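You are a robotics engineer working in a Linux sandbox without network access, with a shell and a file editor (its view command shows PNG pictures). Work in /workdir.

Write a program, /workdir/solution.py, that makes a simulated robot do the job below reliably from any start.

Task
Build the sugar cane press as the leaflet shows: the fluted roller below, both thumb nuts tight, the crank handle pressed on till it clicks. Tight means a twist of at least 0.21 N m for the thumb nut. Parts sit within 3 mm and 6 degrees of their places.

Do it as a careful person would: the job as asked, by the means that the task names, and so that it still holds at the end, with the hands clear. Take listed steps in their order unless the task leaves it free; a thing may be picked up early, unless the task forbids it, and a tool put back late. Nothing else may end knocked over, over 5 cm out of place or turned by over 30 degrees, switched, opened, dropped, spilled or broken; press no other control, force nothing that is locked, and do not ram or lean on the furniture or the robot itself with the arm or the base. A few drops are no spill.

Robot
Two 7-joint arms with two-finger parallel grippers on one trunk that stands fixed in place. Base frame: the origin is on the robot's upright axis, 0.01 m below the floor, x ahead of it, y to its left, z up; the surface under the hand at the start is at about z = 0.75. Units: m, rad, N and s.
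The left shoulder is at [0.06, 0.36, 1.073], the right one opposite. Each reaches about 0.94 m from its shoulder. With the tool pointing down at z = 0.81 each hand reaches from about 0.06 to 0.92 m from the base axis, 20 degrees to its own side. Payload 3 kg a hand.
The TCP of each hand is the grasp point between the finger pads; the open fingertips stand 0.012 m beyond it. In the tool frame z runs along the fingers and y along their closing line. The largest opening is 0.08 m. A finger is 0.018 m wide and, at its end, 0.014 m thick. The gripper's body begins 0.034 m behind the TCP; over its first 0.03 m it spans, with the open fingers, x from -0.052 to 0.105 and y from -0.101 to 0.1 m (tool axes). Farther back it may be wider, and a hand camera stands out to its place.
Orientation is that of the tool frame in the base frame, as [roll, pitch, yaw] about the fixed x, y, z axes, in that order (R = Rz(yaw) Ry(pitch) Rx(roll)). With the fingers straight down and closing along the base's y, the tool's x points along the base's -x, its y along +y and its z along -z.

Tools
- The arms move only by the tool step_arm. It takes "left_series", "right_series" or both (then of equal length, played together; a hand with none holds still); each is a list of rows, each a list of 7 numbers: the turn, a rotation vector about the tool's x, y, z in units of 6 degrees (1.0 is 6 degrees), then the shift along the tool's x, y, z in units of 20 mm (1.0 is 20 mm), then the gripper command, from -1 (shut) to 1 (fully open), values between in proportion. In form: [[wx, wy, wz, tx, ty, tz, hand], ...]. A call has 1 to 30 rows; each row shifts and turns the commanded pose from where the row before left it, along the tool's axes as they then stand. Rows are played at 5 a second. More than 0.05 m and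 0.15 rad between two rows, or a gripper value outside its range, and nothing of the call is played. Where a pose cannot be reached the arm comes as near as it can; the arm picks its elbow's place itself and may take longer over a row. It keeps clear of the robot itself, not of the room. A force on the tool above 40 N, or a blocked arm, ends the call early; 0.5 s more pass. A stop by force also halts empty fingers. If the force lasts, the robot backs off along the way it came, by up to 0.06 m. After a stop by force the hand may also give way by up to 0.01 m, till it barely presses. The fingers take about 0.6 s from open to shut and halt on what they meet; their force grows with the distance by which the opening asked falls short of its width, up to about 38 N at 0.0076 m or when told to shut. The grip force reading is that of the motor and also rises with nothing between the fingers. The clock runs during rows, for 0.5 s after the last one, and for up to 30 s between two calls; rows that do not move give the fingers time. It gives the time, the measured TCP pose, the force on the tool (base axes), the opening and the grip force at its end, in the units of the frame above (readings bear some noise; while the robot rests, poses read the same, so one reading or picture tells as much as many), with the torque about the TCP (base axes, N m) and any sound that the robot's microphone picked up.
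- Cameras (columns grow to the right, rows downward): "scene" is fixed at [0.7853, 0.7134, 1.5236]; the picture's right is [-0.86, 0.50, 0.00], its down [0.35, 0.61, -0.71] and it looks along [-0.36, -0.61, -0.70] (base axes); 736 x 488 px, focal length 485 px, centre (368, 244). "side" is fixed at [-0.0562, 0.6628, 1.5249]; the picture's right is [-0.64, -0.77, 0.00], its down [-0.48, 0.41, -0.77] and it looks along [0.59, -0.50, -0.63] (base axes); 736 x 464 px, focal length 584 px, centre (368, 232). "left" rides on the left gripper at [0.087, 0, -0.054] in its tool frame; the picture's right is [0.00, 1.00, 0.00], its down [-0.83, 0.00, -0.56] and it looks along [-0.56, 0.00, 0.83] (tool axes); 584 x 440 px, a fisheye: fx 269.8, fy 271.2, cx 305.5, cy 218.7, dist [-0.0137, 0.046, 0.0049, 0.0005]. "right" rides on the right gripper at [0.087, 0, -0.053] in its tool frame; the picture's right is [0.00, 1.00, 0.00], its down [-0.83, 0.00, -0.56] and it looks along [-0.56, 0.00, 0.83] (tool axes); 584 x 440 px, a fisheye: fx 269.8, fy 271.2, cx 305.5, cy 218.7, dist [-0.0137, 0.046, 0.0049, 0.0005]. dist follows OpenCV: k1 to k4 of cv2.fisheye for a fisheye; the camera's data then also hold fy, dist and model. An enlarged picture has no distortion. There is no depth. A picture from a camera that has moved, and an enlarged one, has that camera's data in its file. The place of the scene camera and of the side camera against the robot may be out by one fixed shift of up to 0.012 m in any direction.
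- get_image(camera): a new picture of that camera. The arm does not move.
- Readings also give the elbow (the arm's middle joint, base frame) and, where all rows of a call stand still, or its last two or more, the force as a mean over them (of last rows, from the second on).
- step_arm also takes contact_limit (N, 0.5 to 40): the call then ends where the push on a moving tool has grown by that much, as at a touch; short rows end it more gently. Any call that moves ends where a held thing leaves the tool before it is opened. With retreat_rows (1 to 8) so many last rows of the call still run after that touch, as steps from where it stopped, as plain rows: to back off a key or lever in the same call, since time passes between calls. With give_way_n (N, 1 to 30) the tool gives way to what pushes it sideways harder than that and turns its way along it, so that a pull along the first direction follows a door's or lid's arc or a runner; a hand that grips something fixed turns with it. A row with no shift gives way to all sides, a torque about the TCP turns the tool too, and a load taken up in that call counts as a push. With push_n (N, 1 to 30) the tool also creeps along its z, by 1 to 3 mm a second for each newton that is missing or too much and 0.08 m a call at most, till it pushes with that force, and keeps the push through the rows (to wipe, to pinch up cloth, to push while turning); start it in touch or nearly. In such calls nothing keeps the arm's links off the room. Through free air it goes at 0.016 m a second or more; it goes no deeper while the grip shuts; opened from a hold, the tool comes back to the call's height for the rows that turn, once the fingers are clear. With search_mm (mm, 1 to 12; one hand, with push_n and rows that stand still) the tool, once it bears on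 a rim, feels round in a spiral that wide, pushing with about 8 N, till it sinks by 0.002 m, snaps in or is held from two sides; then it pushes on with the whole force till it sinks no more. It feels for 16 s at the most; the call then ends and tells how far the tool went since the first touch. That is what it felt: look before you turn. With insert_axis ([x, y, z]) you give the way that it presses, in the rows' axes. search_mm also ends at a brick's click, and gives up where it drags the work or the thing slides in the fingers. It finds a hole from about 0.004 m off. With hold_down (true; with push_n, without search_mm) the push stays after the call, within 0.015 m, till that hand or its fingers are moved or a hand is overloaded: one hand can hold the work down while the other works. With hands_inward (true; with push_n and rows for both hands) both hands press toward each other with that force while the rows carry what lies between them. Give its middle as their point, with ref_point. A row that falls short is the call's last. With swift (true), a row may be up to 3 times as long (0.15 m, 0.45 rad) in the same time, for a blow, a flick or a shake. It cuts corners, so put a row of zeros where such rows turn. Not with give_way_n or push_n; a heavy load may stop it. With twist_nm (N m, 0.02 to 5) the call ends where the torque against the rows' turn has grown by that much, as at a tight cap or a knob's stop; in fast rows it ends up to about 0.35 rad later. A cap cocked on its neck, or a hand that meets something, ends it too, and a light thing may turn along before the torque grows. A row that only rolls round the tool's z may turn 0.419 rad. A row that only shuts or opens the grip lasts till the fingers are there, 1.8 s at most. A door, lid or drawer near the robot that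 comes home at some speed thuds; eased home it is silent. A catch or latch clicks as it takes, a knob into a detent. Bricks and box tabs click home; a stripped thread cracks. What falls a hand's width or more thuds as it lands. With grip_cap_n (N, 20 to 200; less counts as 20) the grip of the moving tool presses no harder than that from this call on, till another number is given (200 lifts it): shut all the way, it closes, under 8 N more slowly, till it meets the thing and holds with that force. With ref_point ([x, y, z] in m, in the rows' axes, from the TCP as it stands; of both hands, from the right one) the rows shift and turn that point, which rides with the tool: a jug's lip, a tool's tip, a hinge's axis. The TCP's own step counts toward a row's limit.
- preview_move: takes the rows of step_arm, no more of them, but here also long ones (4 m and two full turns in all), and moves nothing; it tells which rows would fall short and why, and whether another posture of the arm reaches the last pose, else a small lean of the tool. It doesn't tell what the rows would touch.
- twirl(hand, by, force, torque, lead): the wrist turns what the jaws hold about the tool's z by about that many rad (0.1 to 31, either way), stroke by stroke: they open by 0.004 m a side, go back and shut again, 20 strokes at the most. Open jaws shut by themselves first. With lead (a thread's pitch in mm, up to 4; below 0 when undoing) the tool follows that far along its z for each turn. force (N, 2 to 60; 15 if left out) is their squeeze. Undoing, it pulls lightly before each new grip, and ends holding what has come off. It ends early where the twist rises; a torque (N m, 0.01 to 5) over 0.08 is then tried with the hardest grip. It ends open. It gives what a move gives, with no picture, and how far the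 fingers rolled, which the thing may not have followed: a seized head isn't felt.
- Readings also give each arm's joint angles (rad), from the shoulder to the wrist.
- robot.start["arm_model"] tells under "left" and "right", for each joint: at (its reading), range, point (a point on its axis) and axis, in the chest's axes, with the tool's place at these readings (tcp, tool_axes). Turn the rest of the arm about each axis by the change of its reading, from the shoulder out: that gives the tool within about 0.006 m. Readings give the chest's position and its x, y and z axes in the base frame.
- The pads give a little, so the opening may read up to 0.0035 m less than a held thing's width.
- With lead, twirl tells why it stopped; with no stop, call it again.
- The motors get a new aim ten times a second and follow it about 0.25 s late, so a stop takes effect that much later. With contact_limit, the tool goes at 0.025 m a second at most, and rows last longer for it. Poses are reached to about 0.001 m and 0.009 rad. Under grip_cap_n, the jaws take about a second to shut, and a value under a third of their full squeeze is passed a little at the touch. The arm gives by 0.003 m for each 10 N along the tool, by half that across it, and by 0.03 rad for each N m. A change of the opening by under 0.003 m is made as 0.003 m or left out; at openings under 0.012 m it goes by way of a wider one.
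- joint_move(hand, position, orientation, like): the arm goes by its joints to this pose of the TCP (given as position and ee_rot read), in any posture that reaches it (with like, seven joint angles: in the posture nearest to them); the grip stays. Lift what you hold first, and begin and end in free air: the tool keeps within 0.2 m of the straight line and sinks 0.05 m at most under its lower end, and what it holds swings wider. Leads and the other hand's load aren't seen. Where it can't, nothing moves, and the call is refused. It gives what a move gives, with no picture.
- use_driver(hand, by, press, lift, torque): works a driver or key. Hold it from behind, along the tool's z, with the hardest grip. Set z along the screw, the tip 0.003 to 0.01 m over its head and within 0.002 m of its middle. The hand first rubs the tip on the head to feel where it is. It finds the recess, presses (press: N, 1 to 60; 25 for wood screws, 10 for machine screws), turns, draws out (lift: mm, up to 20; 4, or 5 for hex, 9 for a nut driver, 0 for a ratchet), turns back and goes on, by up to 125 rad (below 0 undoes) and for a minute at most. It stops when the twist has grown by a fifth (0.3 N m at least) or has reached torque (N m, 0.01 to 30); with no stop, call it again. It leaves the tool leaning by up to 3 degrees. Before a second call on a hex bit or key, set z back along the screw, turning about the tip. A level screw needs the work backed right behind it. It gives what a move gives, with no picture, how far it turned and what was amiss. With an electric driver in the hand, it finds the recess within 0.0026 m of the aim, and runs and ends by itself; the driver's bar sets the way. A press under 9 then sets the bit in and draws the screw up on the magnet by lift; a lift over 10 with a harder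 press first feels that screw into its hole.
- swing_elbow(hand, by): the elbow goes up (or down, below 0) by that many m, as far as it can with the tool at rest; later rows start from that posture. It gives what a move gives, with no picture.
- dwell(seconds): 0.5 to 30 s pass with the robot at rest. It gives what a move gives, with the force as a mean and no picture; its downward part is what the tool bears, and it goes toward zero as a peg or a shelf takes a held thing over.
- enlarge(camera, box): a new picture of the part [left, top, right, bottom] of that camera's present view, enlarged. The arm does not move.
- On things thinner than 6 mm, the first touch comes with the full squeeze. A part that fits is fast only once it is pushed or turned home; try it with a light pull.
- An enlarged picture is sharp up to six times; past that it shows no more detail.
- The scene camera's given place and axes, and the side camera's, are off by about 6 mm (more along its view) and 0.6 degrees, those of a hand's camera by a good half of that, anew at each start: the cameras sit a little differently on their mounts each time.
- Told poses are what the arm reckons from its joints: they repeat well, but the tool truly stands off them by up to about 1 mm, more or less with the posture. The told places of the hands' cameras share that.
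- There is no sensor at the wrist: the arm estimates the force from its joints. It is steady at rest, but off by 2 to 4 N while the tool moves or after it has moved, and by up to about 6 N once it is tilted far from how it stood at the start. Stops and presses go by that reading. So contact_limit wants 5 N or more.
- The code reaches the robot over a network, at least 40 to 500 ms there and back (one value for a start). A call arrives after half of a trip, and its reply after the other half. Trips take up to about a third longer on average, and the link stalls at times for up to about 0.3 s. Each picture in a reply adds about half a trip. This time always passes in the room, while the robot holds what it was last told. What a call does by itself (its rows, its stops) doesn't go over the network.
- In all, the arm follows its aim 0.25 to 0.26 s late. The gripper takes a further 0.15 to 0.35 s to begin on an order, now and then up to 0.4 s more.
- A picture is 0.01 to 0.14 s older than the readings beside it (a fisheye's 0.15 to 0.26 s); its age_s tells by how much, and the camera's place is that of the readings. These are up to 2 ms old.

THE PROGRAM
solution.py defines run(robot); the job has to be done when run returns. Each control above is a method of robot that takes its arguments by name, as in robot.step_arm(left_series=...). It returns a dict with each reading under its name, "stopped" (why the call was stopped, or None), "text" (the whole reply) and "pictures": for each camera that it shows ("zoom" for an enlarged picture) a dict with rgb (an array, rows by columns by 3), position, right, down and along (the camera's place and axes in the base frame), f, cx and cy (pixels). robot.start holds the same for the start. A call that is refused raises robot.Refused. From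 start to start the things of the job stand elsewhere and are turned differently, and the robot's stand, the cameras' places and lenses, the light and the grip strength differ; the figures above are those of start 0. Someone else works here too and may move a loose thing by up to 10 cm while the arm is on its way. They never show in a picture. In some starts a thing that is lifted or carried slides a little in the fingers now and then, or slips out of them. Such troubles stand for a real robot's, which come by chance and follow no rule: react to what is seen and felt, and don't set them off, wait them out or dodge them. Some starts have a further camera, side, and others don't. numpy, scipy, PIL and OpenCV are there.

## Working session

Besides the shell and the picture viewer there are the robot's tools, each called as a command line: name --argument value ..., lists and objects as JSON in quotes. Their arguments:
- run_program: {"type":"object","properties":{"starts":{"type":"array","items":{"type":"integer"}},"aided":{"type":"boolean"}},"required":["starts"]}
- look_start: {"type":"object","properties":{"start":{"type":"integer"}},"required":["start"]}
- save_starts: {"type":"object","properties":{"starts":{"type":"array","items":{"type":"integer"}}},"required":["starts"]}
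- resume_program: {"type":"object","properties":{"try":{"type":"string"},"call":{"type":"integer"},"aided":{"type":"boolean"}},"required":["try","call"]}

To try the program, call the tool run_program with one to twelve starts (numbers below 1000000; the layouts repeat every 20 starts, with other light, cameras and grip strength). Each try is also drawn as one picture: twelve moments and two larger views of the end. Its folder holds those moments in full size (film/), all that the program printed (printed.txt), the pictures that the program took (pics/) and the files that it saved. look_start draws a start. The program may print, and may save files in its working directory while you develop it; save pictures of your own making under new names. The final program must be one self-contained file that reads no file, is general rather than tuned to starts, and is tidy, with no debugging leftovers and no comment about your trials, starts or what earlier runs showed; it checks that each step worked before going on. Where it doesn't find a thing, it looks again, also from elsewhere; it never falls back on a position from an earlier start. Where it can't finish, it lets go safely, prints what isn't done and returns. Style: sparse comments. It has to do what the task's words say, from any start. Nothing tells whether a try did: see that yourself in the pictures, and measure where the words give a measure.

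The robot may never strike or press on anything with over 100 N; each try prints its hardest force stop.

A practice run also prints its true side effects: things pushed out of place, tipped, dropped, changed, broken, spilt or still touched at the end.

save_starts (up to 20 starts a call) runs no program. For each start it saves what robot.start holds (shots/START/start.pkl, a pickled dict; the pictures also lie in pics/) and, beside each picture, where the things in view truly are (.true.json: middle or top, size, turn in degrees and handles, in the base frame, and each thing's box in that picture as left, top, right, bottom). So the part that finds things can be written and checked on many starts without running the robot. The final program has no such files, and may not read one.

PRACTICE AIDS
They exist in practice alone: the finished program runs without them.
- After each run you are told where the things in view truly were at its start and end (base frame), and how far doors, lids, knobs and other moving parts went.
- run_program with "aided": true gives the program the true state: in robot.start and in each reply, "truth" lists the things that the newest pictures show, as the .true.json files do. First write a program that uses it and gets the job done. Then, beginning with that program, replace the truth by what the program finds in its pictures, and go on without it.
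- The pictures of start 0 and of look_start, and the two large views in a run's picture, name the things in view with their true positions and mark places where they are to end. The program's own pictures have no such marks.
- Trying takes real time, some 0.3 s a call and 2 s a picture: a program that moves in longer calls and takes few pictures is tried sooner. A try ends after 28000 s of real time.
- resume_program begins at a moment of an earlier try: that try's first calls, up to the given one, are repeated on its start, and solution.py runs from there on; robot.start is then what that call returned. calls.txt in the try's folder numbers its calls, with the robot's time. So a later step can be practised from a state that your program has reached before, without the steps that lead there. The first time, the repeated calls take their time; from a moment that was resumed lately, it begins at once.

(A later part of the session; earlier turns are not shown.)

```bash
cd /workdir && cat src/d_arm.py && cat src/x_dev.py src/x_run.py
```

```text
# ---------------------------------------------------------------- an arm

class Setback(Exception):
    """A step that didn't work and may be tried again; lost is a part that isn't where it was thought to be."""

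    def __init__(self, message, lost=None):
        super().__init__(message)
        self.lost = lost


class Arm:
    def __init__(self, robot, name, state):
        self.robot, self.name, self.state = robot, name, state
        self.sign = 1 if name == "right" else -1
        self.opening = 0.08
        self.mount, self.frame = np.zeros(6), None
        self.lens = robot.start["pictures"][name]
        axes = np.c_[self.lens["right"], self.lens["down"], self.lens["along"]]
        self.camera = inv(self.T) @ pose(self.lens["position"], axes)
        model = robot.start["arm_model"][name]
        chest = pose(robot.start["chest position"], np.array(robot.start["chest axes"]).T)
        self.rest, self.limits = np.array(model["at"]), np.array(model["range"]).T
        self.pivots, self.axes = carry(chest, model["point"]), unit(np.array(model["axis"]) @ chest[:3, :3].T)
        self.rest_tool = chest @ pose(model["tcp"], np.array(model["tool_axes"]).T)

    def read(self, key):
        return np.array(self.state[f"{self.name}_{key}"], float)

    @property
    def T(self):
        return pose(self.read("position"), Rotation.from_euler("xyz", self.read("ee_rot")).as_matrix())

    @property
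    def width(self):
        return float(self.read("width"))

    @property
    def force(self):
        return self.read("mean force" if f"{self.name}_mean force" in self.state else "wrist_force")

    def call(self, control, **arguments):
        try:
            reply = getattr(self.robot, control)(**arguments)
        except self.robot.Refused as refusal:
            raise Setback(f"{control} was refused: {refusal}") from None
        if f"{self.name}_position" in reply:
            self.state.clear()
            self.state.update(reply)
        return reply

    def azimuth(self, point):
        return np.arctan2(point[1] - self.pivots[0, 1], point[0] - self.pivots[0, 0])

    def split(self, T):
        """A tool pose as place, lean from straight down, and yaw counted within the wrist's range."""
        axis = np.cross([0, 0, -1], T[:3, 2])
        lean = unit(axis) * np.arctan2(np.linalg.norm(axis), -T[2, 2])
        middle = self.azimuth(T[:3, 3]) - self.sign * self.limits[:, 6].mean()
        yaw = heading(spin(-lean) @ T[:3, :3] @ DOWN[:3, :3])
        return np.r_[T[:3, 3], lean, middle + (yaw - middle + np.pi) % (2 * np.pi) - np.pi]

    @staticmethod
    def join(x):
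        return pose(x[:3], spin(x[3:6])) @ rz(x[6]) @ DOWN

    def chain(self, angles):
        turn, place = np.tile(np.eye(3), (len(angles), 1, 1)), np.zeros((len(angles), 3))
        pivots, axes = [], []
        for pivot, axis, change in zip(self.pivots, self.axes, (angles - self.rest).T):
            pivots.append(turn @ pivot + place)
            axes.append(turn @ axis)
            turn = turn @ spin(change[:, None] * axis)
            place = pivots[-1] - turn @ pivot
        return np.stack(pivots, 1), np.stack(axes, 1), turn @ self.rest_tool[:3, 3] + place, turn @ self.rest_tool[:3, :3]

    def postures(self, poses):
        """For each tool pose: joint angles, their strain (infinite out of reach) and points along the forearm."""
        poses = np.array(poses)
        angles = np.tile([0, 0.3, 0, 1.9, 0, 1.0, 0], (len(poses), 1))
        angles[:, 0] = [self.sign * self.azimuth(T[:3, 3]) for T in poses]
        angles[:, 6] = angles[:, 0] - [self.sign * self.split(T)[6] for T in poses]
        low, high = self.limits[0] + [0.1, 0.1, 0.1, 0.44, 0.1, 0.1, 0.1], self.limits[1] - 0.06
        ease = np.array([1, 1, 0.3, 1, 1, 1, 1])
        for _ in range(40):
            pivots, axes, tcp, turn = self.chain(angles)
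            error = np.c_[poses[:, :3, 3] - tcp, 0.3 * spin_of(poses[:, :3, :3] @ turn.transpose(0, 2, 1))]
            J = np.concatenate([np.cross(axes, tcp[:, None] - pivots), 0.3 * axes], 2) * ease[:, None]
            step = (J @ np.linalg.solve(J.transpose(0, 2, 1) @ J + 2e-4 * np.eye(6), error[..., None]))[..., 0] * ease
            angles = np.clip(angles + step / np.maximum(1, np.abs(step).max(1, keepdims=True) / 0.3), low, high)
        room = np.minimum(angles - low, high - angles)
        strain = (np.maximum(0, 1 - room / 0.3) ** 2).sum(1) + 3 * np.maximum(0, 0.5 - angles[:, 5])
        strain[np.linalg.norm(error, axis=1) > 0.002] = np.inf
        forearm = np.stack([unit(pivots[:, 3] - pivots[:, 5]), self.sign * axes[:, 5]], 1)
        return angles, strain, pivots[:, 5:6] + FOREARM @ forearm

    def course(self, goals, stride, turn, start=None, eased=True):
        """Poses, one to a row, along straight legs through the goals."""
        corners = np.array([self.split(T) for T in [self.T if start is None else start, *goals]])
        poses = []
        for a, b in zip(corners, corners[1:]):
            leg = b - a
            length = max(np.linalg.norm(leg[:3]) / stride, (np.linalg.norm(leg[3:6]) + abs(leg[6])) / turn, 1e-6)
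            pace = np.ones(int(np.ceil(length)))
            if eased and stride * length > 0.012:
                pace = np.r_[0.35, pace, 0.35]
            poses += [self.join(a + t * leg) for t in np.cumsum(pace) / pace.sum()]
        return poses

    def rows(self, poses):
        steps = [inv(A) @ B for A, B in zip([self.T, *poses], poses)]
        hand = float(np.clip(self.opening / 0.04 - 1, -1, 1))
        return [[*map(float, spin_of(S[:3, :3]) / (6 * DEG)), *map(float, S[:3, 3] / 0.02), hand] for S in steps]

    def reaches(self, goals):
        rows = self.rows(self.course(goals, 0.3, 1.3, eased=False))
        try:
            return "fall short" not in self.call("preview_move", **{self.name + "_series": rows[:30]})["text"]
        except Setback:
            return False

    def play(self, poses, pause=0, **options):
        rows = self.rows(poses + poses[-1:] * pause)
        for k in range(0, len(rows), 30):
            reply = self.call("step_arm", **{self.name + "_series": rows[k:k + 30]}, **options)
            if reply["stopped"]:
                break
        return reply

    def move(self, *goals, stride=0.04, eased=True):
        stopped = self.play(self.course(goals, stride, 0.14, eased=eased), pause=1)["stopped"]
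        distance, angle = apart(self.T, goals[-1])
        if stopped or distance > 0.008 or angle > 0.04:
            raise Setback(f"the {self.name} hand didn't arrive ({stopped or 'out of reach'})")

    def rise(self, height):
        if self.T[2, 3] < height - MM:
            self.move(shift(z=height - self.T[2, 3]) @ self.T)

    def swing(self, goal):
        """Goes to the goal through free air, into the arm's usual posture."""
        try:
            self.call("joint_move", hand=self.name, position=goal[:3, 3].tolist(), like=self.postures([goal])[0][0].tolist(),
                      orientation=Rotation.from_matrix(goal[:3, :3]).as_euler("xyz").tolist())
        except Setback:
            self.move(goal)

    def feel(self, goal, limit):
        """Goes slowly toward the goal. Tells whether a touch stopped it."""
        return bool(self.play(self.course([goal], 0.004, 0.03, eased=False), contact_limit=limit)["stopped"])

    def grip(self, opening, **options):
        self.opening = opening
        self.play([self.T], pause=2, **options)

    def settle(self, goal, marks, tolerance, axis=(0, 0, 1)):
        """Brings the marks (tool axes) to where the goal has them, across the axis; a wiggle frees stuck joints."""
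        for k in range(24):
            miss = carry(goal, marks) - carry(self.T, marks)
            along = miss @ axis
            across = np.linalg.norm(miss - np.outer(along, axis), axis=1).max()
            if across < tolerance * (1 + k / 16) and abs(along.mean()) < MM:
                if k > 5: note("  settle tries", k, round(across / MM, 2))  #dev
                return
            step = offset(self.T, goal) / min(k + 1, 3)
            wiggle = np.r_[3 * MM * (np.array(axis) + np.cross(axis, [np.cos(2.4 * k), np.sin(2.4 * k), np.sin(2.4 * k)])),
                           0, 0, 0.02 * (-1) ** k]
            if self.play([nudged(self.T, step + t * wiggle) for t in (1, 0.6, 0.25, 0)])["stopped"]:
                raise Setback("the hand was stopped while lining up")

    def aim(self, target, distance, yaw, slant, off_axis=15 * DEG):
        """The tool pose whose camera sees the target from this distance and slant, clear of the fingers."""
        pitch = np.arctan2(-self.camera[0, 2], self.camera[2, 2]) - slant - off_axis
        turn = (rz(yaw) @ ry(pitch) @ DOWN)[:3, :3]
        eye = target - distance * carry(rz(yaw), [np.sin(slant), 0, -np.cos(slant)])
        return pose(eye - turn @ self.camera[:3, 3], turn)

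    def view(self, points=None, margin=0.0):
        """An enlarged picture that takes in the points, or else all that lies clear of the fingers."""
        low, high = np.array([-0.62, -0.95]), np.array([0.62, 0.29])
        if points is not None:
            local = carry(inv(self.T @ self.camera @ pose(self.mount[:3], spin(self.mount[3:]))), points)
            depth = np.maximum(local[:, 2:], 0.03)
            low = np.clip(((local[:, :2] - margin) / depth).min(0), -1.0, 0.7)
            high = np.clip(((local[:, :2] + margin) / depth).max(0), low + 0.1, 1.0)
            spare = np.maximum(0.36 - (high - low), 0) / 2
            low, high = low - spare, high + spare
        corners = np.array([low, [high[0], low[1]], [low[0], high[1]], high])
        radius = np.linalg.norm(corners, axis=1, keepdims=True)
        if self.lens.get("model") == "fisheye":
            angle = np.arctan(radius)
            radius = angle * (1 + sum(k * angle ** (2 * n + 2) for n, k in enumerate(self.lens["dist"])))
        u, v = (unit(corners) * radius * self.lens["f"] + [self.lens["cx"], self.lens["cy"]]).T
        height, width = self.lens["rgb"].shape[:2]
        edges = np.clip([max(u[0], u[2]), max(v[0], v[1]), min(u[1], u[3]), min(v[2], v[3])], 0, [width, height] * 2)
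        picture = self.call("enlarge", camera=self.name, box=[int(round(e)) for e in edges])["pictures"]["zoom"]
        return View(picture, self.mount, hand_screen(self.T, self.width))



# ---- dev
import pickle, time, traceback, os, base64
np.set_printoptions(precision=2, suppress=True, linewidth=220)
UNITS = np.array([1 / MM] * 3 + [1 / DEG] * 3)
DEV = dict(calls=0, snaps=0, log=None, truth={}, t=0)
def note(*a):
    if DEV['log']: print("%4d" % DEV['calls'], *a, file=DEV['log'], flush=True)
def show(T): return np.r_[T[:3, 3] / MM, spin_of(T[:3, :3]) / DEG].round(1)
def snap(tag, view, *things):
    if not DEV['log']: return
    im = cv2.resize(np.ascontiguousarray(view.picture['rgb'][..., ::-1]), None, fx=1.5, fy=1.5, interpolation=cv2.INTER_CUBIC)
    for t, c in zip(things, [(0, 255, 0), (255, 255, 0)] * 9):
        o = Outline(t.model, t.T, view, [x for x in things if x is not t], 5000)
        if len(o.points):
            for u, v in o.placed(t.T)[1]: cv2.circle(im, (int(round((u + .5) * 1.5 - .5)), int(round((v + .5) * 1.5 - .5))), 1, c, -1)
    DEV['snaps'] += 1
    cv2.imwrite("s%04d_%s.jpg" % (view.call, tag), im[::-1, ::-1], [1, 85])
class Spy:
    def __init__(self, robot): self.robot, self.start, self.Refused = robot, robot.start, robot.Refused
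    def __getattr__(self, name):
        def f(**k):
            DEV['calls'] += 1
            try: r = getattr(self.robot, name)(**k)
            except self.Refused as e: note("REFUSED", name, e); raise
            if r.get('stopped') and 'as much as was asked' not in r['stopped']: note("STOP", name, r['stopped'])
            if name == 'preview_move' and 'fall short' in r['text']: note("PREVIEW", r['text'][:300].replace('\n', ' | '))
            for key in r:
                if 'sound' in key or 'hear' in key: note("SOUND", key, r[key])
            if 'truth' in r and DEV.get('lost') and name == 'enlarge':
                what, F = DEV.pop('lost'); DEV['calls'] += 1
                seen = [t for x in (r['truth'], self.robot.get_image(camera='scene')['truth']) for t in (sum(x.values(), []) if isinstance(x, dict) else x)]
                for c, t in {tuple((carry(inv(F), t['centre']) / MM).round().astype(int).tolist()): t for t in seen if t['name'] == what}.items():
                    note("TRUE", what, c, ((np.array(t['foot_top_z']) - F[2, 3]) / MM).round(), round(t['yaw'] - heading(F) / DEG), 'tilt', t.get('tilt'))
            DEV['t'] = r.get('time_s', DEV['t'])
            for h in ('left', 'right'):
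                if h + '_elbow' in r and abs(r[h + '_elbow'][1]) > DEV.get(h, 0.5) + 0.02: DEV[h] = abs(r[h + '_elbow'][1]); note("ELBOW", h, r[h + '_elbow'])
            return r
        return f
MODELS = dict(FRAME=FRAME, LEAFLET=LEAFLET, ROLLER_REST=ROLLER_REST, PLATE_REST=PLATE_REST, SURROUNDINGS=SURROUNDINGS)
def dump(job, step):
    if not DEV['log']: return
    pack = lambda L: [(ORDER.index(t.kind) if t.kind else [k for k, m in MODELS.items() if m is t.model][0], t.T, t.score, t.usual) for t in L]
    start = job.arms[0].robot.start
    slim = {k: v for k, v in start.items() if k not in ('pictures', 'text', 'truth')}
    slim['pictures'] = {h: dict(start['pictures'][h], rgb=start['pictures'][h]['rgb'].shape) for h in ('left', 'right')}
    pickle.dump(dict(step=step, calls=DEV['calls'], start=slim, table=job.table, fixed=pack(job.fixed), built=pack(job.built), loose=pack(job.loose),
                     arms=[(a.mount, a.frame, a.opening) for a in job.arms]), open('state%02d.pkl' % step, 'wb'))
def restore(robot, d):
    now = robot.start
    for p in d['start']['pictures'].values(): p['rgb'] = np.zeros(p['rgb'], np.uint8)
    robot.start = d['start']; job = Assembly(robot)
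    job.arms[0].state.update(now)
    un = lambda L: [Thing(ORDER[k].model, T, ORDER[k], s, f if isinstance(f, bool) else f == 0) if isinstance(k, int) else Thing(MODELS[k], T, None, s, f) for k, T, s, f in L]
    job.table, job.fixed, job.built, job.loose = d['table'], un(d['fixed']), un(d['built']), un(d['loose']); job.frame = job.fixed[0]
    for a, (m, f, o) in zip(job.arms, d['arms']): a.mount, a.frame, a.opening = m, f, o
    DEV['calls'] = d['calls']
    if hasattr(robot, 'robot'): job.arms[0].call('dwell', seconds=0.5)
    return job

def chaos(transfer, route):
    drops = DEV.get('drops', {})
    if DEV.get('step') in drops and not transfer.stopover:
        lo, hi = drops.pop(DEV['step']); arm = transfer.arm
        poses = arm.course(route, 0.03, 0.14, eased=False); k = min(int(DEV['rng'].uniform(lo, hi)), len(poses) - 2)
        rows = arm.rows(poses[:k]); arm.opening = min(arm.width + (0.03 if transfer.part.kind is PAN else 0.012), 0.08)
        for r in rows[-4:]: r[6] = arm.opening / 0.04 - 1
        for i in range(-len(rows) // 30 * 30, 0, 30): arm.call("step_arm", **{arm.name + "_series": rows[i:i + 30 or None]})
        lost = Thing(transfer.part.model, transfer.T, transfer.part.kind)
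        note("CHAOS", k, len(poses), show(inv(arm.frame) @ transfer.T)); DEV['lost'] = (lost.kind.name, arm.frame); DEV['job'].carried = None
        raise Dropped("test drop", lost)
class Dropped(Setback): pass
_print = print
def print(*a, **k):
    if k or not globals().get('DROPS'): _print(*a, **k)
def run(robot):
    DEV.update(log=open('log.txt', 'w'), calls=0, drops=dict(DROPS), rng=np.random.default_rng(int(robot.start['left_position'][0] * 1e4)))
    robot = Spy(robot); t0 = time.time()
    try:
        if STATE:
            d = pickle.loads(base64.b64decode(STATE)); job = restore(robot, d); first = d['step']
        else:
            job = Assembly(robot); job.survey(); first = 0
        DEV['job'] = job
        steps = [(kind, seat) for kind in ORDER for seat in kind.seats]
        for n in range(first, LAST):
            DEV['step'] = n; dump(job, n); note("STEP", n, steps[n][0].name, DEV['t'], round(time.time() - t0))
            try: job.install(*steps[n])
            except Setback as e:
                note("FAILED", n, e)
                if not DROPS or n in (2, 3, 7) or job.carried: raise
                job.built.append(Thing(steps[n][0].model, shift(2.0), steps[n][0]))
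        dump(job, LAST)
        for a in job.arms: job.park(a)
        note('DONE', DEV['t'], round(time.time() - t0))
    except Exception as e:
        traceback.print_exc(file=DEV['log']); print('EXC', e)
    DEV['log'].close()
```

```bash
cd /workdir && sed -n 1,400p src/e_task.py
```

```text
# ---------------------------------------------------------------- the job

@dataclasses.dataclass(eq=False)
class Transfer:
    """An arm takes a part, turned by its symmetry S, to its seat, onto a face on the table, or onward to the other hand.

    back: from where it is brought up to the goal. away: the way it is lifted. held: its pose in the tool's axes.
    """
    arm: Arm
    hold: Hold
    goal: np.ndarray
    back: np.ndarray
    cost: float
    stopover: bool = False
    onward: object = None
    part: Thing = None
    S: np.ndarray = None
    away: np.ndarray = None
    opening: float = None
    held: np.ndarray = None

    @property
    def grasp(self):
        return self.part.T @ self.S @ self.hold.G

    @property
    def holding(self):
        return self.hold.fits(self.arm.width)

    @property
    def load(self):
        return carry(self.held, self.part.model.point[::5])

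    @property
    def T(self):
        return self.arm.T @ self.held


class Terrain:
    """How high things reach over each spot of the table, with their outlines widened by a margin."""
    CELL = 4 * MM

    def __init__(self, frame, things, margin):
        self.to_cells = np.diag([1 / self.CELL, 1 / self.CELL, 1, 1]) @ shift(0.7, 0.7) @ inv(frame)
        patches, height = [], np.zeros((400, 300), np.float32)
        for thing in things:
            for shell in thing.model.shells:
                points = carry(self.to_cells @ thing.T, shell)
                patches += [(top, points[points[:, 2] > top - 0.02, :2]) for top in np.arange(points[:, 2].max(), 0, -0.02)]
        for top, points in sorted(patches, key=lambda patch: patch[0]):
            cv2.fillConvexPoly(height, cv2.convexHull(points.round().astype(np.int32)), float(top))
        size = 2 * round(margin / self.CELL) + 1
        self.height = cv2.dilate(height, cv2.getStructuringElement(cv2.MORPH_ELLIPSE, (size, size)))

    def headroom(self, points):
        cells = carry(self.to_cells, points)
        u, v = (np.clip(cells[..., k].round().astype(int), 0, self.height.shape[1 - k] - 1) for k in (0, 1))
        return cells[..., 2] - self.height[v, u]

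    def least_headroom(self, poses, points):
        return np.array([self.headroom(carry(T, points)).min() for T in poses])


class Bench:
    """What is known of the table, and the moves over it."""

    def __init__(self, robot):
        state = dict(robot.start)
        self.arms = [Arm(robot, name, state) for name in ("right", "left")]
        self.table, self.frame, self.carried = 0.75, None, None
        self.fixed, self.built, self.loose, self.missed, self.shunned = [], [], [], [], []

    def things(self, without=None):
        return [thing for thing in self.fixed + self.built + self.loose if thing is not without]

    def clearance(self, points, without=None, reach=0.008):
        reach = min(reach, points[:, 2].min() - self.table + 0.002)
        for thing in self.things(without):
            reach = thing.distance(points, reach)
        return reach

    def hand_clearance(self, T, width, part):
        return self.clearance(carry(T, np.vstack([HAND_BODY, finger_points(width)])), part)

    def spares_forearm(self, arm, poses):
        return self.clearance(np.vstack(arm.postures(poses)[2]), reach=0.07) > FOREARM_RADIUS + 0.01

    def release_room(self, T, width, part, most_short):
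        """The hand's clearance on its way down to T, and how far short of T it has to stop for that."""
        for short in np.arange(0, most_short + MM / 2, MM):
            room = self.hand_clearance(shift(z=short) @ T, width, part)
            if room >= 2 * MM:
                break
        above = (self.hand_clearance(shift(z=short + z) @ T, width, part) for z in np.arange(0.01, 0.1, 0.015))
        return min(room, *above), short

    def park(self, arm):
        middle = self.frame.T[1, 3] if self.frame else 0.0
        y = min(-0.38, middle - 0.34) if arm.name == "right" else 0.52
        goal = shift(0.38, y, self.table + 0.47) @ DOWN
        if apart(arm.T, goal)[0] > 0.03:
            arm.rise(self.table + 0.25)
            with contextlib.suppress(Setback):
                arm.rise(self.table + 0.35)
            arm.swing(goal)

    def make_way(self, arm):
        self.park(next(other for other in self.arms if other is not arm))

    def route(self, arm, start, goal, load=None):
        """Up, across at the least height that clears everything, and down."""
        points = np.vstack([HAND_BODY[::4], finger_points(0.08)[::2], finger_points(0)[::2]])
        if load is not None:
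            points = np.vstack([points, load])
        near = apart(start, goal)[0] < 0.08 and apart(start, goal)[1] < 0.3
        floor = max(T[2, 3] - carry(T, points)[:, 2].min() for T in (start, goal)) + (0.03 if near else 0.07)
        for height in self.table + floor + np.arange(0, 0.3, 0.02):
            a, b = (shift(z=max(0, height - T[2, 3])) @ T for T in (start, goal))
            poses = [a, *arm.course([b], 0.025, 0.2, a, eased=False)]
            swept = np.vstack([carry(T, points) for T in poses])
            if self.clearance(swept, reach=0.02) >= 0.02 and self.spares_forearm(arm, poses):
                break
        return [a, b, goal]

    def travel(self, arm, goal):
        self.make_way(arm)
        arm.move(*self.route(arm, arm.T, goal))

    def on_bench(self, xs, ys):
        return carry(self.frame.T, [(x, y, 0) for x in xs for y in ys])

    def low_routes(self, transfer, goal):
        """Ways with one bend, first those that keep the load lowest over free table and away from its edge."""
        arm, start, load = transfer.arm, transfer.arm.T, transfer.load[::3]
        tight, terrain, broad = (Terrain(self.frame.T, self.things(), margin) for margin in (0.004, 0.016, FOREARM_RADIUS))
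        points = np.vstack([HAND_BODY[::5], finger_points(transfer.hold.width)[::3], load])
        a, b = arm.split(start), arm.split(goal)
        bends = [a + t * (b - a) for t in (0.2, 0.5, 0.8)] + list(self.on_bench((-0.16, -0.1, 0, 0.12), np.arange(-0.3, 0.31, 0.075)))
        bends = [arm.join(np.r_[bend[:2], self.table + 0.1, (a + share * (b - a))[3:]]) for bend in bends for share in (0, 0.5, 1)]
        routes = []
        for bend, strain in zip(bends, arm.postures(bends)[1]):
            if strain < 1.5:
                poses = np.array([start, *arm.course([bend, goal], 0.016, 0.12, eased=False)])
                headroom = np.r_[tight.least_headroom(poses[:2], points), terrain.least_headroom(poses[2:], points)]
                poses[:, 2, 3] = maximum_filter1d(poses[:, 2, 3] - headroom + 0.014, 3)
                middles = (poses @ transfer.held @ np.r_[transfer.part.model.middle, 1])[:, :3]
                drop = middles[:, 2] - self.table
                to_edge = carry(inv(self.frame.T), middles)[:, 0] - BENCH_TOP[0, 0]
                risk = drop + 0.1 * (terrain.headroom(middles) < drop - MM) + np.maximum(0.04 + drop - to_edge, 0)
                steps = np.linalg.norm(np.diff(middles, axis=0), axis=1).clip(0.016)
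                routes.append((steps @ (risk[1:] + risk[:-1]) + 0.02 * strain, poses))
        routes = sorted(routes, key=lambda route: route[0])[:12]
        for k, (risk, poses) in enumerate(routes):
            lift = np.maximum(FOREARM_RADIUS + 0.02 - broad.headroom(arm.postures(poses)[2]).min(1), 0)
            poses[:, 2, 3] = np.maximum(poses[:, 2, 3], maximum_filter1d((poses[:, 2, 3] + lift) * (lift > 0), 3))
            routes[k] = risk + 0.032 * lift.sum(), [*poses, goal]
        return [route for _, route in sorted(routes, key=lambda route: route[0])]

    def bring(self, transfer, goal):
        """Carries the held part to the goal."""
        arm, goal = transfer.arm, goal @ inv(transfer.held)
        for route in self.low_routes(transfer, goal)[::3]:
            if arm.reaches([*route[:-2:len(route) // 24 + 1], *route[-2:]]):
                note("  carry", len(route), [int((T[2, 3] - self.table) / MM) for T in route[::3]])  #dev
                chaos(transfer, route)  #dev
                return arm.move(*route, stride=0.03, eased=False)
        note("  carry high")  #dev
        return arm.move(*self.route(arm, arm.T, goal, transfer.load), stride=0.025)

    def go_look(self, target, distance, slant=0, turn=0, arms=None, screens=()):
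        """Brings a camera to see the target past the screens, from about that slant and turn. Gives its arm, or None."""
        choices, ring = [], target + np.c_[arc(0, 0, 0.025, end=300, step=60), np.zeros(6)]
        for arm in arms or self.arms:
            ways = list(itertools.product(range(-90, 91, 15), range(-24, 49, 8)))
            poses = [arm.aim(target, distance, arm.azimuth(target) + t * DEG, s * DEG) for t, s in ways]
            costs = arm.postures(poses)[1] + np.abs(np.subtract(ways, (turn, slant))) @ [0.02, 0.05]
            for k, screen in itertools.product(np.flatnonzero(costs < 5), screens):
                to_screen = inv(screen.T)
                costs[k] += 3 * screen.model.hides(carry(to_screen, ring), (to_screen @ poses[k] @ arm.camera)[:3, 3]).mean()
            choices += [(cost + np.linalg.norm(arm.T[:3, 3] - target), arm, T) for cost, T in zip(costs, poses)]
        tried = 0
        for cost, arm, T in sorted(choices, key=lambda choice: choice[0]):
            if np.isfinite(cost) and tried < 6 and self.hand_clearance(T, 0.08, None) >= 0.008 and self.spares_forearm(arm, [T]):
                tried += 1
                self.make_way(arm)
                if arm.reaches(self.route(arm, arm.T, T)):
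                    self.travel(arm, T)
                    return arm
        return None

    def overviews(self, spots, arms, slant=0):
        found = (self.go_look(np.array([x, y, self.table]), 0.46, slant, 0, arms) for x, y in spots)
        return [arm.view() for arm in found if arm]

    def close_ups(self, target, distance):
        views, arms = [], None
        for slant, turn in ((0, 0), (24, 45), (24, -45)):
            arm = self.go_look(target, distance, slant, turn, arms, [self.frame])
            if arm:
                views, arms = views + [arm.view()], [arm]
        return views

    def find_frame(self):
        for spot in ((0.55, -0.1), (0.72, -0.2), (0.45, -0.35), (0.55, 0.15), (0.55, 0.4)):
            views = self.overviews([spot], self.arms[:1] if spot[1] < 0 else self.arms[1:])
            self.frame = find_frame(views, self.table) if views else None
            if self.frame:
                self.fixed = [self.frame]
                return
        raise Setback("the press frame wasn't found")

    def calibrate(self, arm):
        views = []
        for turn, slant in ((0, 5), (-60, 35), (0, 45), (60, 35), (30, 20), (-30, 20), (0, -10)):
            if self.go_look(carry(self.frame.T, [0, 0, 0.075]), 0.36, slant, turn, [arm]):
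                views.append(arm.view(self.frame.points(20), 0.015))
                arm.frame = calibrate(self.frame.T, views, arm.mount) if len(views) >= 4 else None
                if arm.frame is not None:
                    backward = np.argmax([fit(FRAME, arm.frame @ S, views, ANCHORED, 0.002)[1] for S in HALF_TURN])
                    self.frame.T, self.table = levelled(arm.frame @ HALF_TURN[backward]), arm.frame[2, 3]
                    if not backward:
                        note("calibrated", arm.name, show(arm.frame), arm.mount / MM)  #dev
                        return views
        raise Setback(f"the {arm.name} camera's views of the frame don't agree")

    def tour(self, arm, spread=1.0, slant=0):
        """Views of this arm's half of the table."""
        across = np.repeat((-0.04, -0.3) if arm.name == "right" else (0.18, 0.42), 2)
        spots = carry(self.frame.T, spread * np.c_[(-0.12, 0.12, 0.12, -0.12), across, np.zeros(4)])
        return self.overviews(spots[:, :2], [arm], slant)

    def survey(self):
        self.find_frame()
        close, views = [], []
        for arm in self.arms:
            close += self.calibrate(arm)
            views += self.tour(arm)
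        leaflet = find_leaflet(views + close, self.frame.T)
        self.fixed += [leaflet, Thing(SURROUNDINGS, self.frame.T)]
        close.clear()
        for part in find_parts(views, self.frame.T, [self.frame, leaflet]):
            self.adopt(part)
        self.fixed += [Thing(part.kind.rest, part.T) for part in self.loose if part.kind.rest]
        for kind in ORDER:
            for _ in kind.seats[len(self.at_hand(kind)):]:
                with contextlib.suppress(Setback):
                    self.search(kind, views=views)

    def screens(self, without=None):
        return [thing for thing in [self.frame, *self.built, *self.loose] if thing is not without]

    def at_hand(self, kind):
        return [part for part in self.loose if part.kind is kind and part.score > SURE]

    def adopt(self, part):
        """Adds a part to the loose ones, in place of those that were seen less clearly."""
        note("  found", part.kind.name, show(inv(self.frame.T) @ part.T), round(part.score, 2))  #dev
        self.loose = [other for other in self.loose if other.score > SURE or not part.overlaps(other)] + [part]
        alike = sorted((other for other in self.loose if other.kind is part.kind), key=lambda other: -other.score)
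        for extra in alike[len(part.kind.seats) - sum(other.kind is part.kind for other in self.built):]:
            self.loose.remove(extra)

    def misses(self, part):
        """How often such a part was sought in vain at that place."""
        return sum(part.kind is other.kind and part.overlaps(other) for other in self.missed)

    def review(self, views):
        """Follows the loose parts that the views show. Gives those that are no longer there."""
        gone = []
        for part in self.loose:
            near = best_views(part.model, part.T, views, self.screens(part), 0.8)
            seen = self.sighting(part, near, 0.009) if near else part
            if seen.score > max(SURE, part.score - 0.2):
                part.T, part.score = seen.T, seen.score
            elif near:
                note("  gone", part.kind.name, round(seen.score, 2))  #dev
                part.score = min(seen.score, SURE)
                gone.append(part)
        return gone

    def spot(self, kind, views, lifts=(0.004,)):
        """The likeliest part of this kind that isn't known yet."""
        known = [thing for thing in self.things() if thing.model is not SURROUNDINGS and (not thing.kind or thing.score > SURE)]
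        found = find_tumbled(kind, views, self.frame.T, known, lifts)
        for part in found:
            part.score -= 0.08 * self.misses(part)
        return max(found, key=lambda part: part.score, default=Thing(kind.model, None, kind, 0))

    def lookouts(self, place, views):
        """Sets of views, each with the heights at which to seek: near the place, on the press, all over the table."""
        if views:
            yield views, [0.004]
        if place is not None:
            yield self.close_ups(np.r_[place[:2], self.table + 0.02], 0.4), [0.004]
            if np.linalg.norm((place - self.frame.middle)[:2]) < 0.15:
                yield self.close_ups(self.frame.middle, 0.36), np.arange(0.01, 0.18, 0.026)
        for way, arm in itertools.product(((1, 0), (1.3, 16), (0.7, -16)), self.arms):
            yield self.tour(arm, *way), [0.004]

    def search(self, kind, place=None, views=None):
        """Finds a part in any pose, looks at it closely, and follows up what it has pushed aside."""
        for views, lifts in self.lookouts(place, views):
            self.review(views)
            guess = self.spot(kind, views, lifts)
            note("  guess", kind.name, round(guess.score, 2), guess.T is not None and show(inv(self.frame.T) @ guess.T))  #dev
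            if guess.score > 0.48:
                views = self.close_ups(guess.middle, 0.3)
                gone, part = self.review(views), self.spot(kind, views, [guess.bottom - self.table])
                if part.score > SURE:
                    for v in views[1:2]: snap("found", v, part)  #dev
                    self.adopt(part)
                    for moved in (self.spot(other.kind, views) for other in gone):
                        if moved.score > SURE + 0.07:
                            self.adopt(moved)
                    return
                self.missed.append(guess)
        raise Setback(f"no {kind.name} is in sight")

    def effort(self, poses, fair=True):
        """For each arm and tool pose, the cost of working there; infinite where it can't."""
        poses, terrain = np.array(poses), Terrain(self.frame.T, self.things(), 0.07)
        costs = np.full((2, *poses.shape[:-2]), np.inf)
        fair = fair & (poses[..., 2, 2] < -0.55) & (np.abs(poses[..., 2, 1]) < 0.55)
        for cost, arm in zip(costs, self.arms if fair.any() else ()):
            _, strain, forearm = arm.postures(poses[fair])
            for k in np.flatnonzero(np.isfinite(strain) & (terrain.headroom(forearm).min(1) < 0.07)):
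                room = self.clearance(forearm[k], reach=0.07)
                strain[k] += 150 * (0.07 - room) if room > FOREARM_RADIUS else np.inf
            cost[fair] = 0.4 * (strain + arm.postures(shift(z=0.1) @ poses[fair])[1] + np.arccos(-poses[fair][:, 2, 2].clip(-1)))
        return costs

    def way_out(self, kind):
        return -self.frame.T[:3, 1] if kind is CRANK else UP

    def endings(self, kind, seat):
        """The ways of holding a part in its seat."""
        back = kind.stages[0] * self.way_out(kind)
        goals = [self.frame.T @ seat @ ry(roll * DEG) for roll in ((0, 20, -20, 180, 160, 200) if kind is CRANK else (0,))]
        costs, found = self.effort([[goal @ hold.G for hold in kind.fitting] for goal in goals]), []
        for g, h in np.argwhere(np.isfinite(costs).any(0)):
            hold = kind.fitting[h]
            room, short = self.release_room(goals[g] @ hold.G, hold.loose, None, kind.short)
            extra = hold.cost + 0.05 * (8 - room / MM) * (short == 0) + 0.03 * short / MM
            found += [Transfer(arm, hold, goals[g], back, cost + extra)
                      for arm, cost in zip(self.arms, costs[:, g, h]) if np.isfinite(cost) and room >= 2 * MM]
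        return found

    def free_spots(self, part, count=3):
        spots = self.on_bench(np.arange(-0.16, 0.25, 0.02), np.arange(-0.46, 0.47, 0.02))
        taken = [-Terrain(self.frame.T, self.things(part), margin).headroom(spots)
                 for margin in (part.model.radius + 0.025, 0.07, 0.1, 0.13, 0.17)]
        reach = [np.abs(np.linalg.norm(spots[:, :2] - arm.pivots[0, :2], axis=1) - 0.55) for arm in self.arms]
        costs = 9 * (taken[0] > MM) + sum(taken) + sum(np.maximum(reach, 0.08)) + 0.2 * np.linalg.norm(spots - part.middle, axis=1)
        for _ in range(count):
            if costs.min() < 9:
                spot = spots[costs.argmin()]
                costs += 9 * (np.linalg.norm(spots - spot, axis=1) < 0.13)
                yield spot

    def stopovers(self, part, endings):
        """Ways of setting the part down on the table, costed by all the new grips that its seat is then away."""
        kind, terrain = part.kind, Terrain(self.frame.T, self.things(part), 0.008)
        moving = [hold for hold in kind.moving if kind.model.distance(carry(hold.G, HAND_BODY), 4 * MM) >= 4 * MM]
        stops = [pose(spot) @ rz(heading(self.frame.T) + yaw) @ face for spot in self.free_spots(part)
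                 for face, period in kind.faces for yaw in np.arange(0, period - 0.01, 30 * DEG)]
        if not (moving and stops and endings):
            return []
        goals = np.array([[T @ S for S in kind.symmetries] for T in stops])

        def costs(holds):
            """By arm, stop, symmetry and hold."""
            poses = goals[:, :, None] @ [hold.G for hold in holds]
            fair = (poses[..., 2, 2] < -0.55) & (np.abs(poses[..., 2, 1]) < 0.1)
            for h, hold in enumerate(holds):
                points = np.vstack([HAND_BODY[::2], finger_points(hold.wide)])
                fair[fair[..., h], h] = terrain.least_headroom(poses[fair[..., h], h], points) > 0.5 * MM
            return self.effort(poses, fair) + [hold.cost for hold in holds]

        last, grips = costs(kind.fitting).min(2), costs(moving)
        to_go = np.min([last[self.arms.index(way.arm), :, kind.fitting.index(way.hold)] + way.cost for way in endings], 0)
        for _ in range(3):
            onward = (grips.min(2) + to_go[:, None]).min(1, keepdims=True)
            to_go = np.minimum(to_go, (grips.min(2) + onward).min((0, 2)) + 2)
        totals = grips + to_go[:, None, None] + 2
        return [Transfer(arm, hold, goals[n, totals[a, n, :, h].argmin()], 0.03 * UP, totals[a, n, :, h].min(), True)
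                for a, arm in enumerate(self.arms) for h, hold in enumerate(moving)
                for n in totals[a, :, :, h].min(1).argsort()[:3] if np.isfinite(totals[a, n, :, h].min())]

    def handovers(self, part, endings):
        """Ways of raising the part aslant toward the other hand."""
        place = shift(0.52, self.frame.T[1, 3] + 0.27, self.table + 0.2)
        found = []
        for arm, hold in itertools.product(self.arms, part.kind.moving if part.kind is PLATE else ()):
            goal = place @ rx(arm.sign * 45 * DEG) @ rz(arm.sign * 90 * DEG) @ DOWN @ inv(hold.G)
            takings = [dataclasses.replace(way, part=part, S=S) for way in endings for S in HALF_TURN
                       if way.arm is not arm and way.hold.G[2, 2] < -0.999]
            for way in takings:
                way.cost += way.arm.postures([goal @ way.S @ way.hold.G])[1][0]
            onward = min(takings, key=lambda way: way.cost, default=None)
            if onward and np.isfinite(onward.cost):
```

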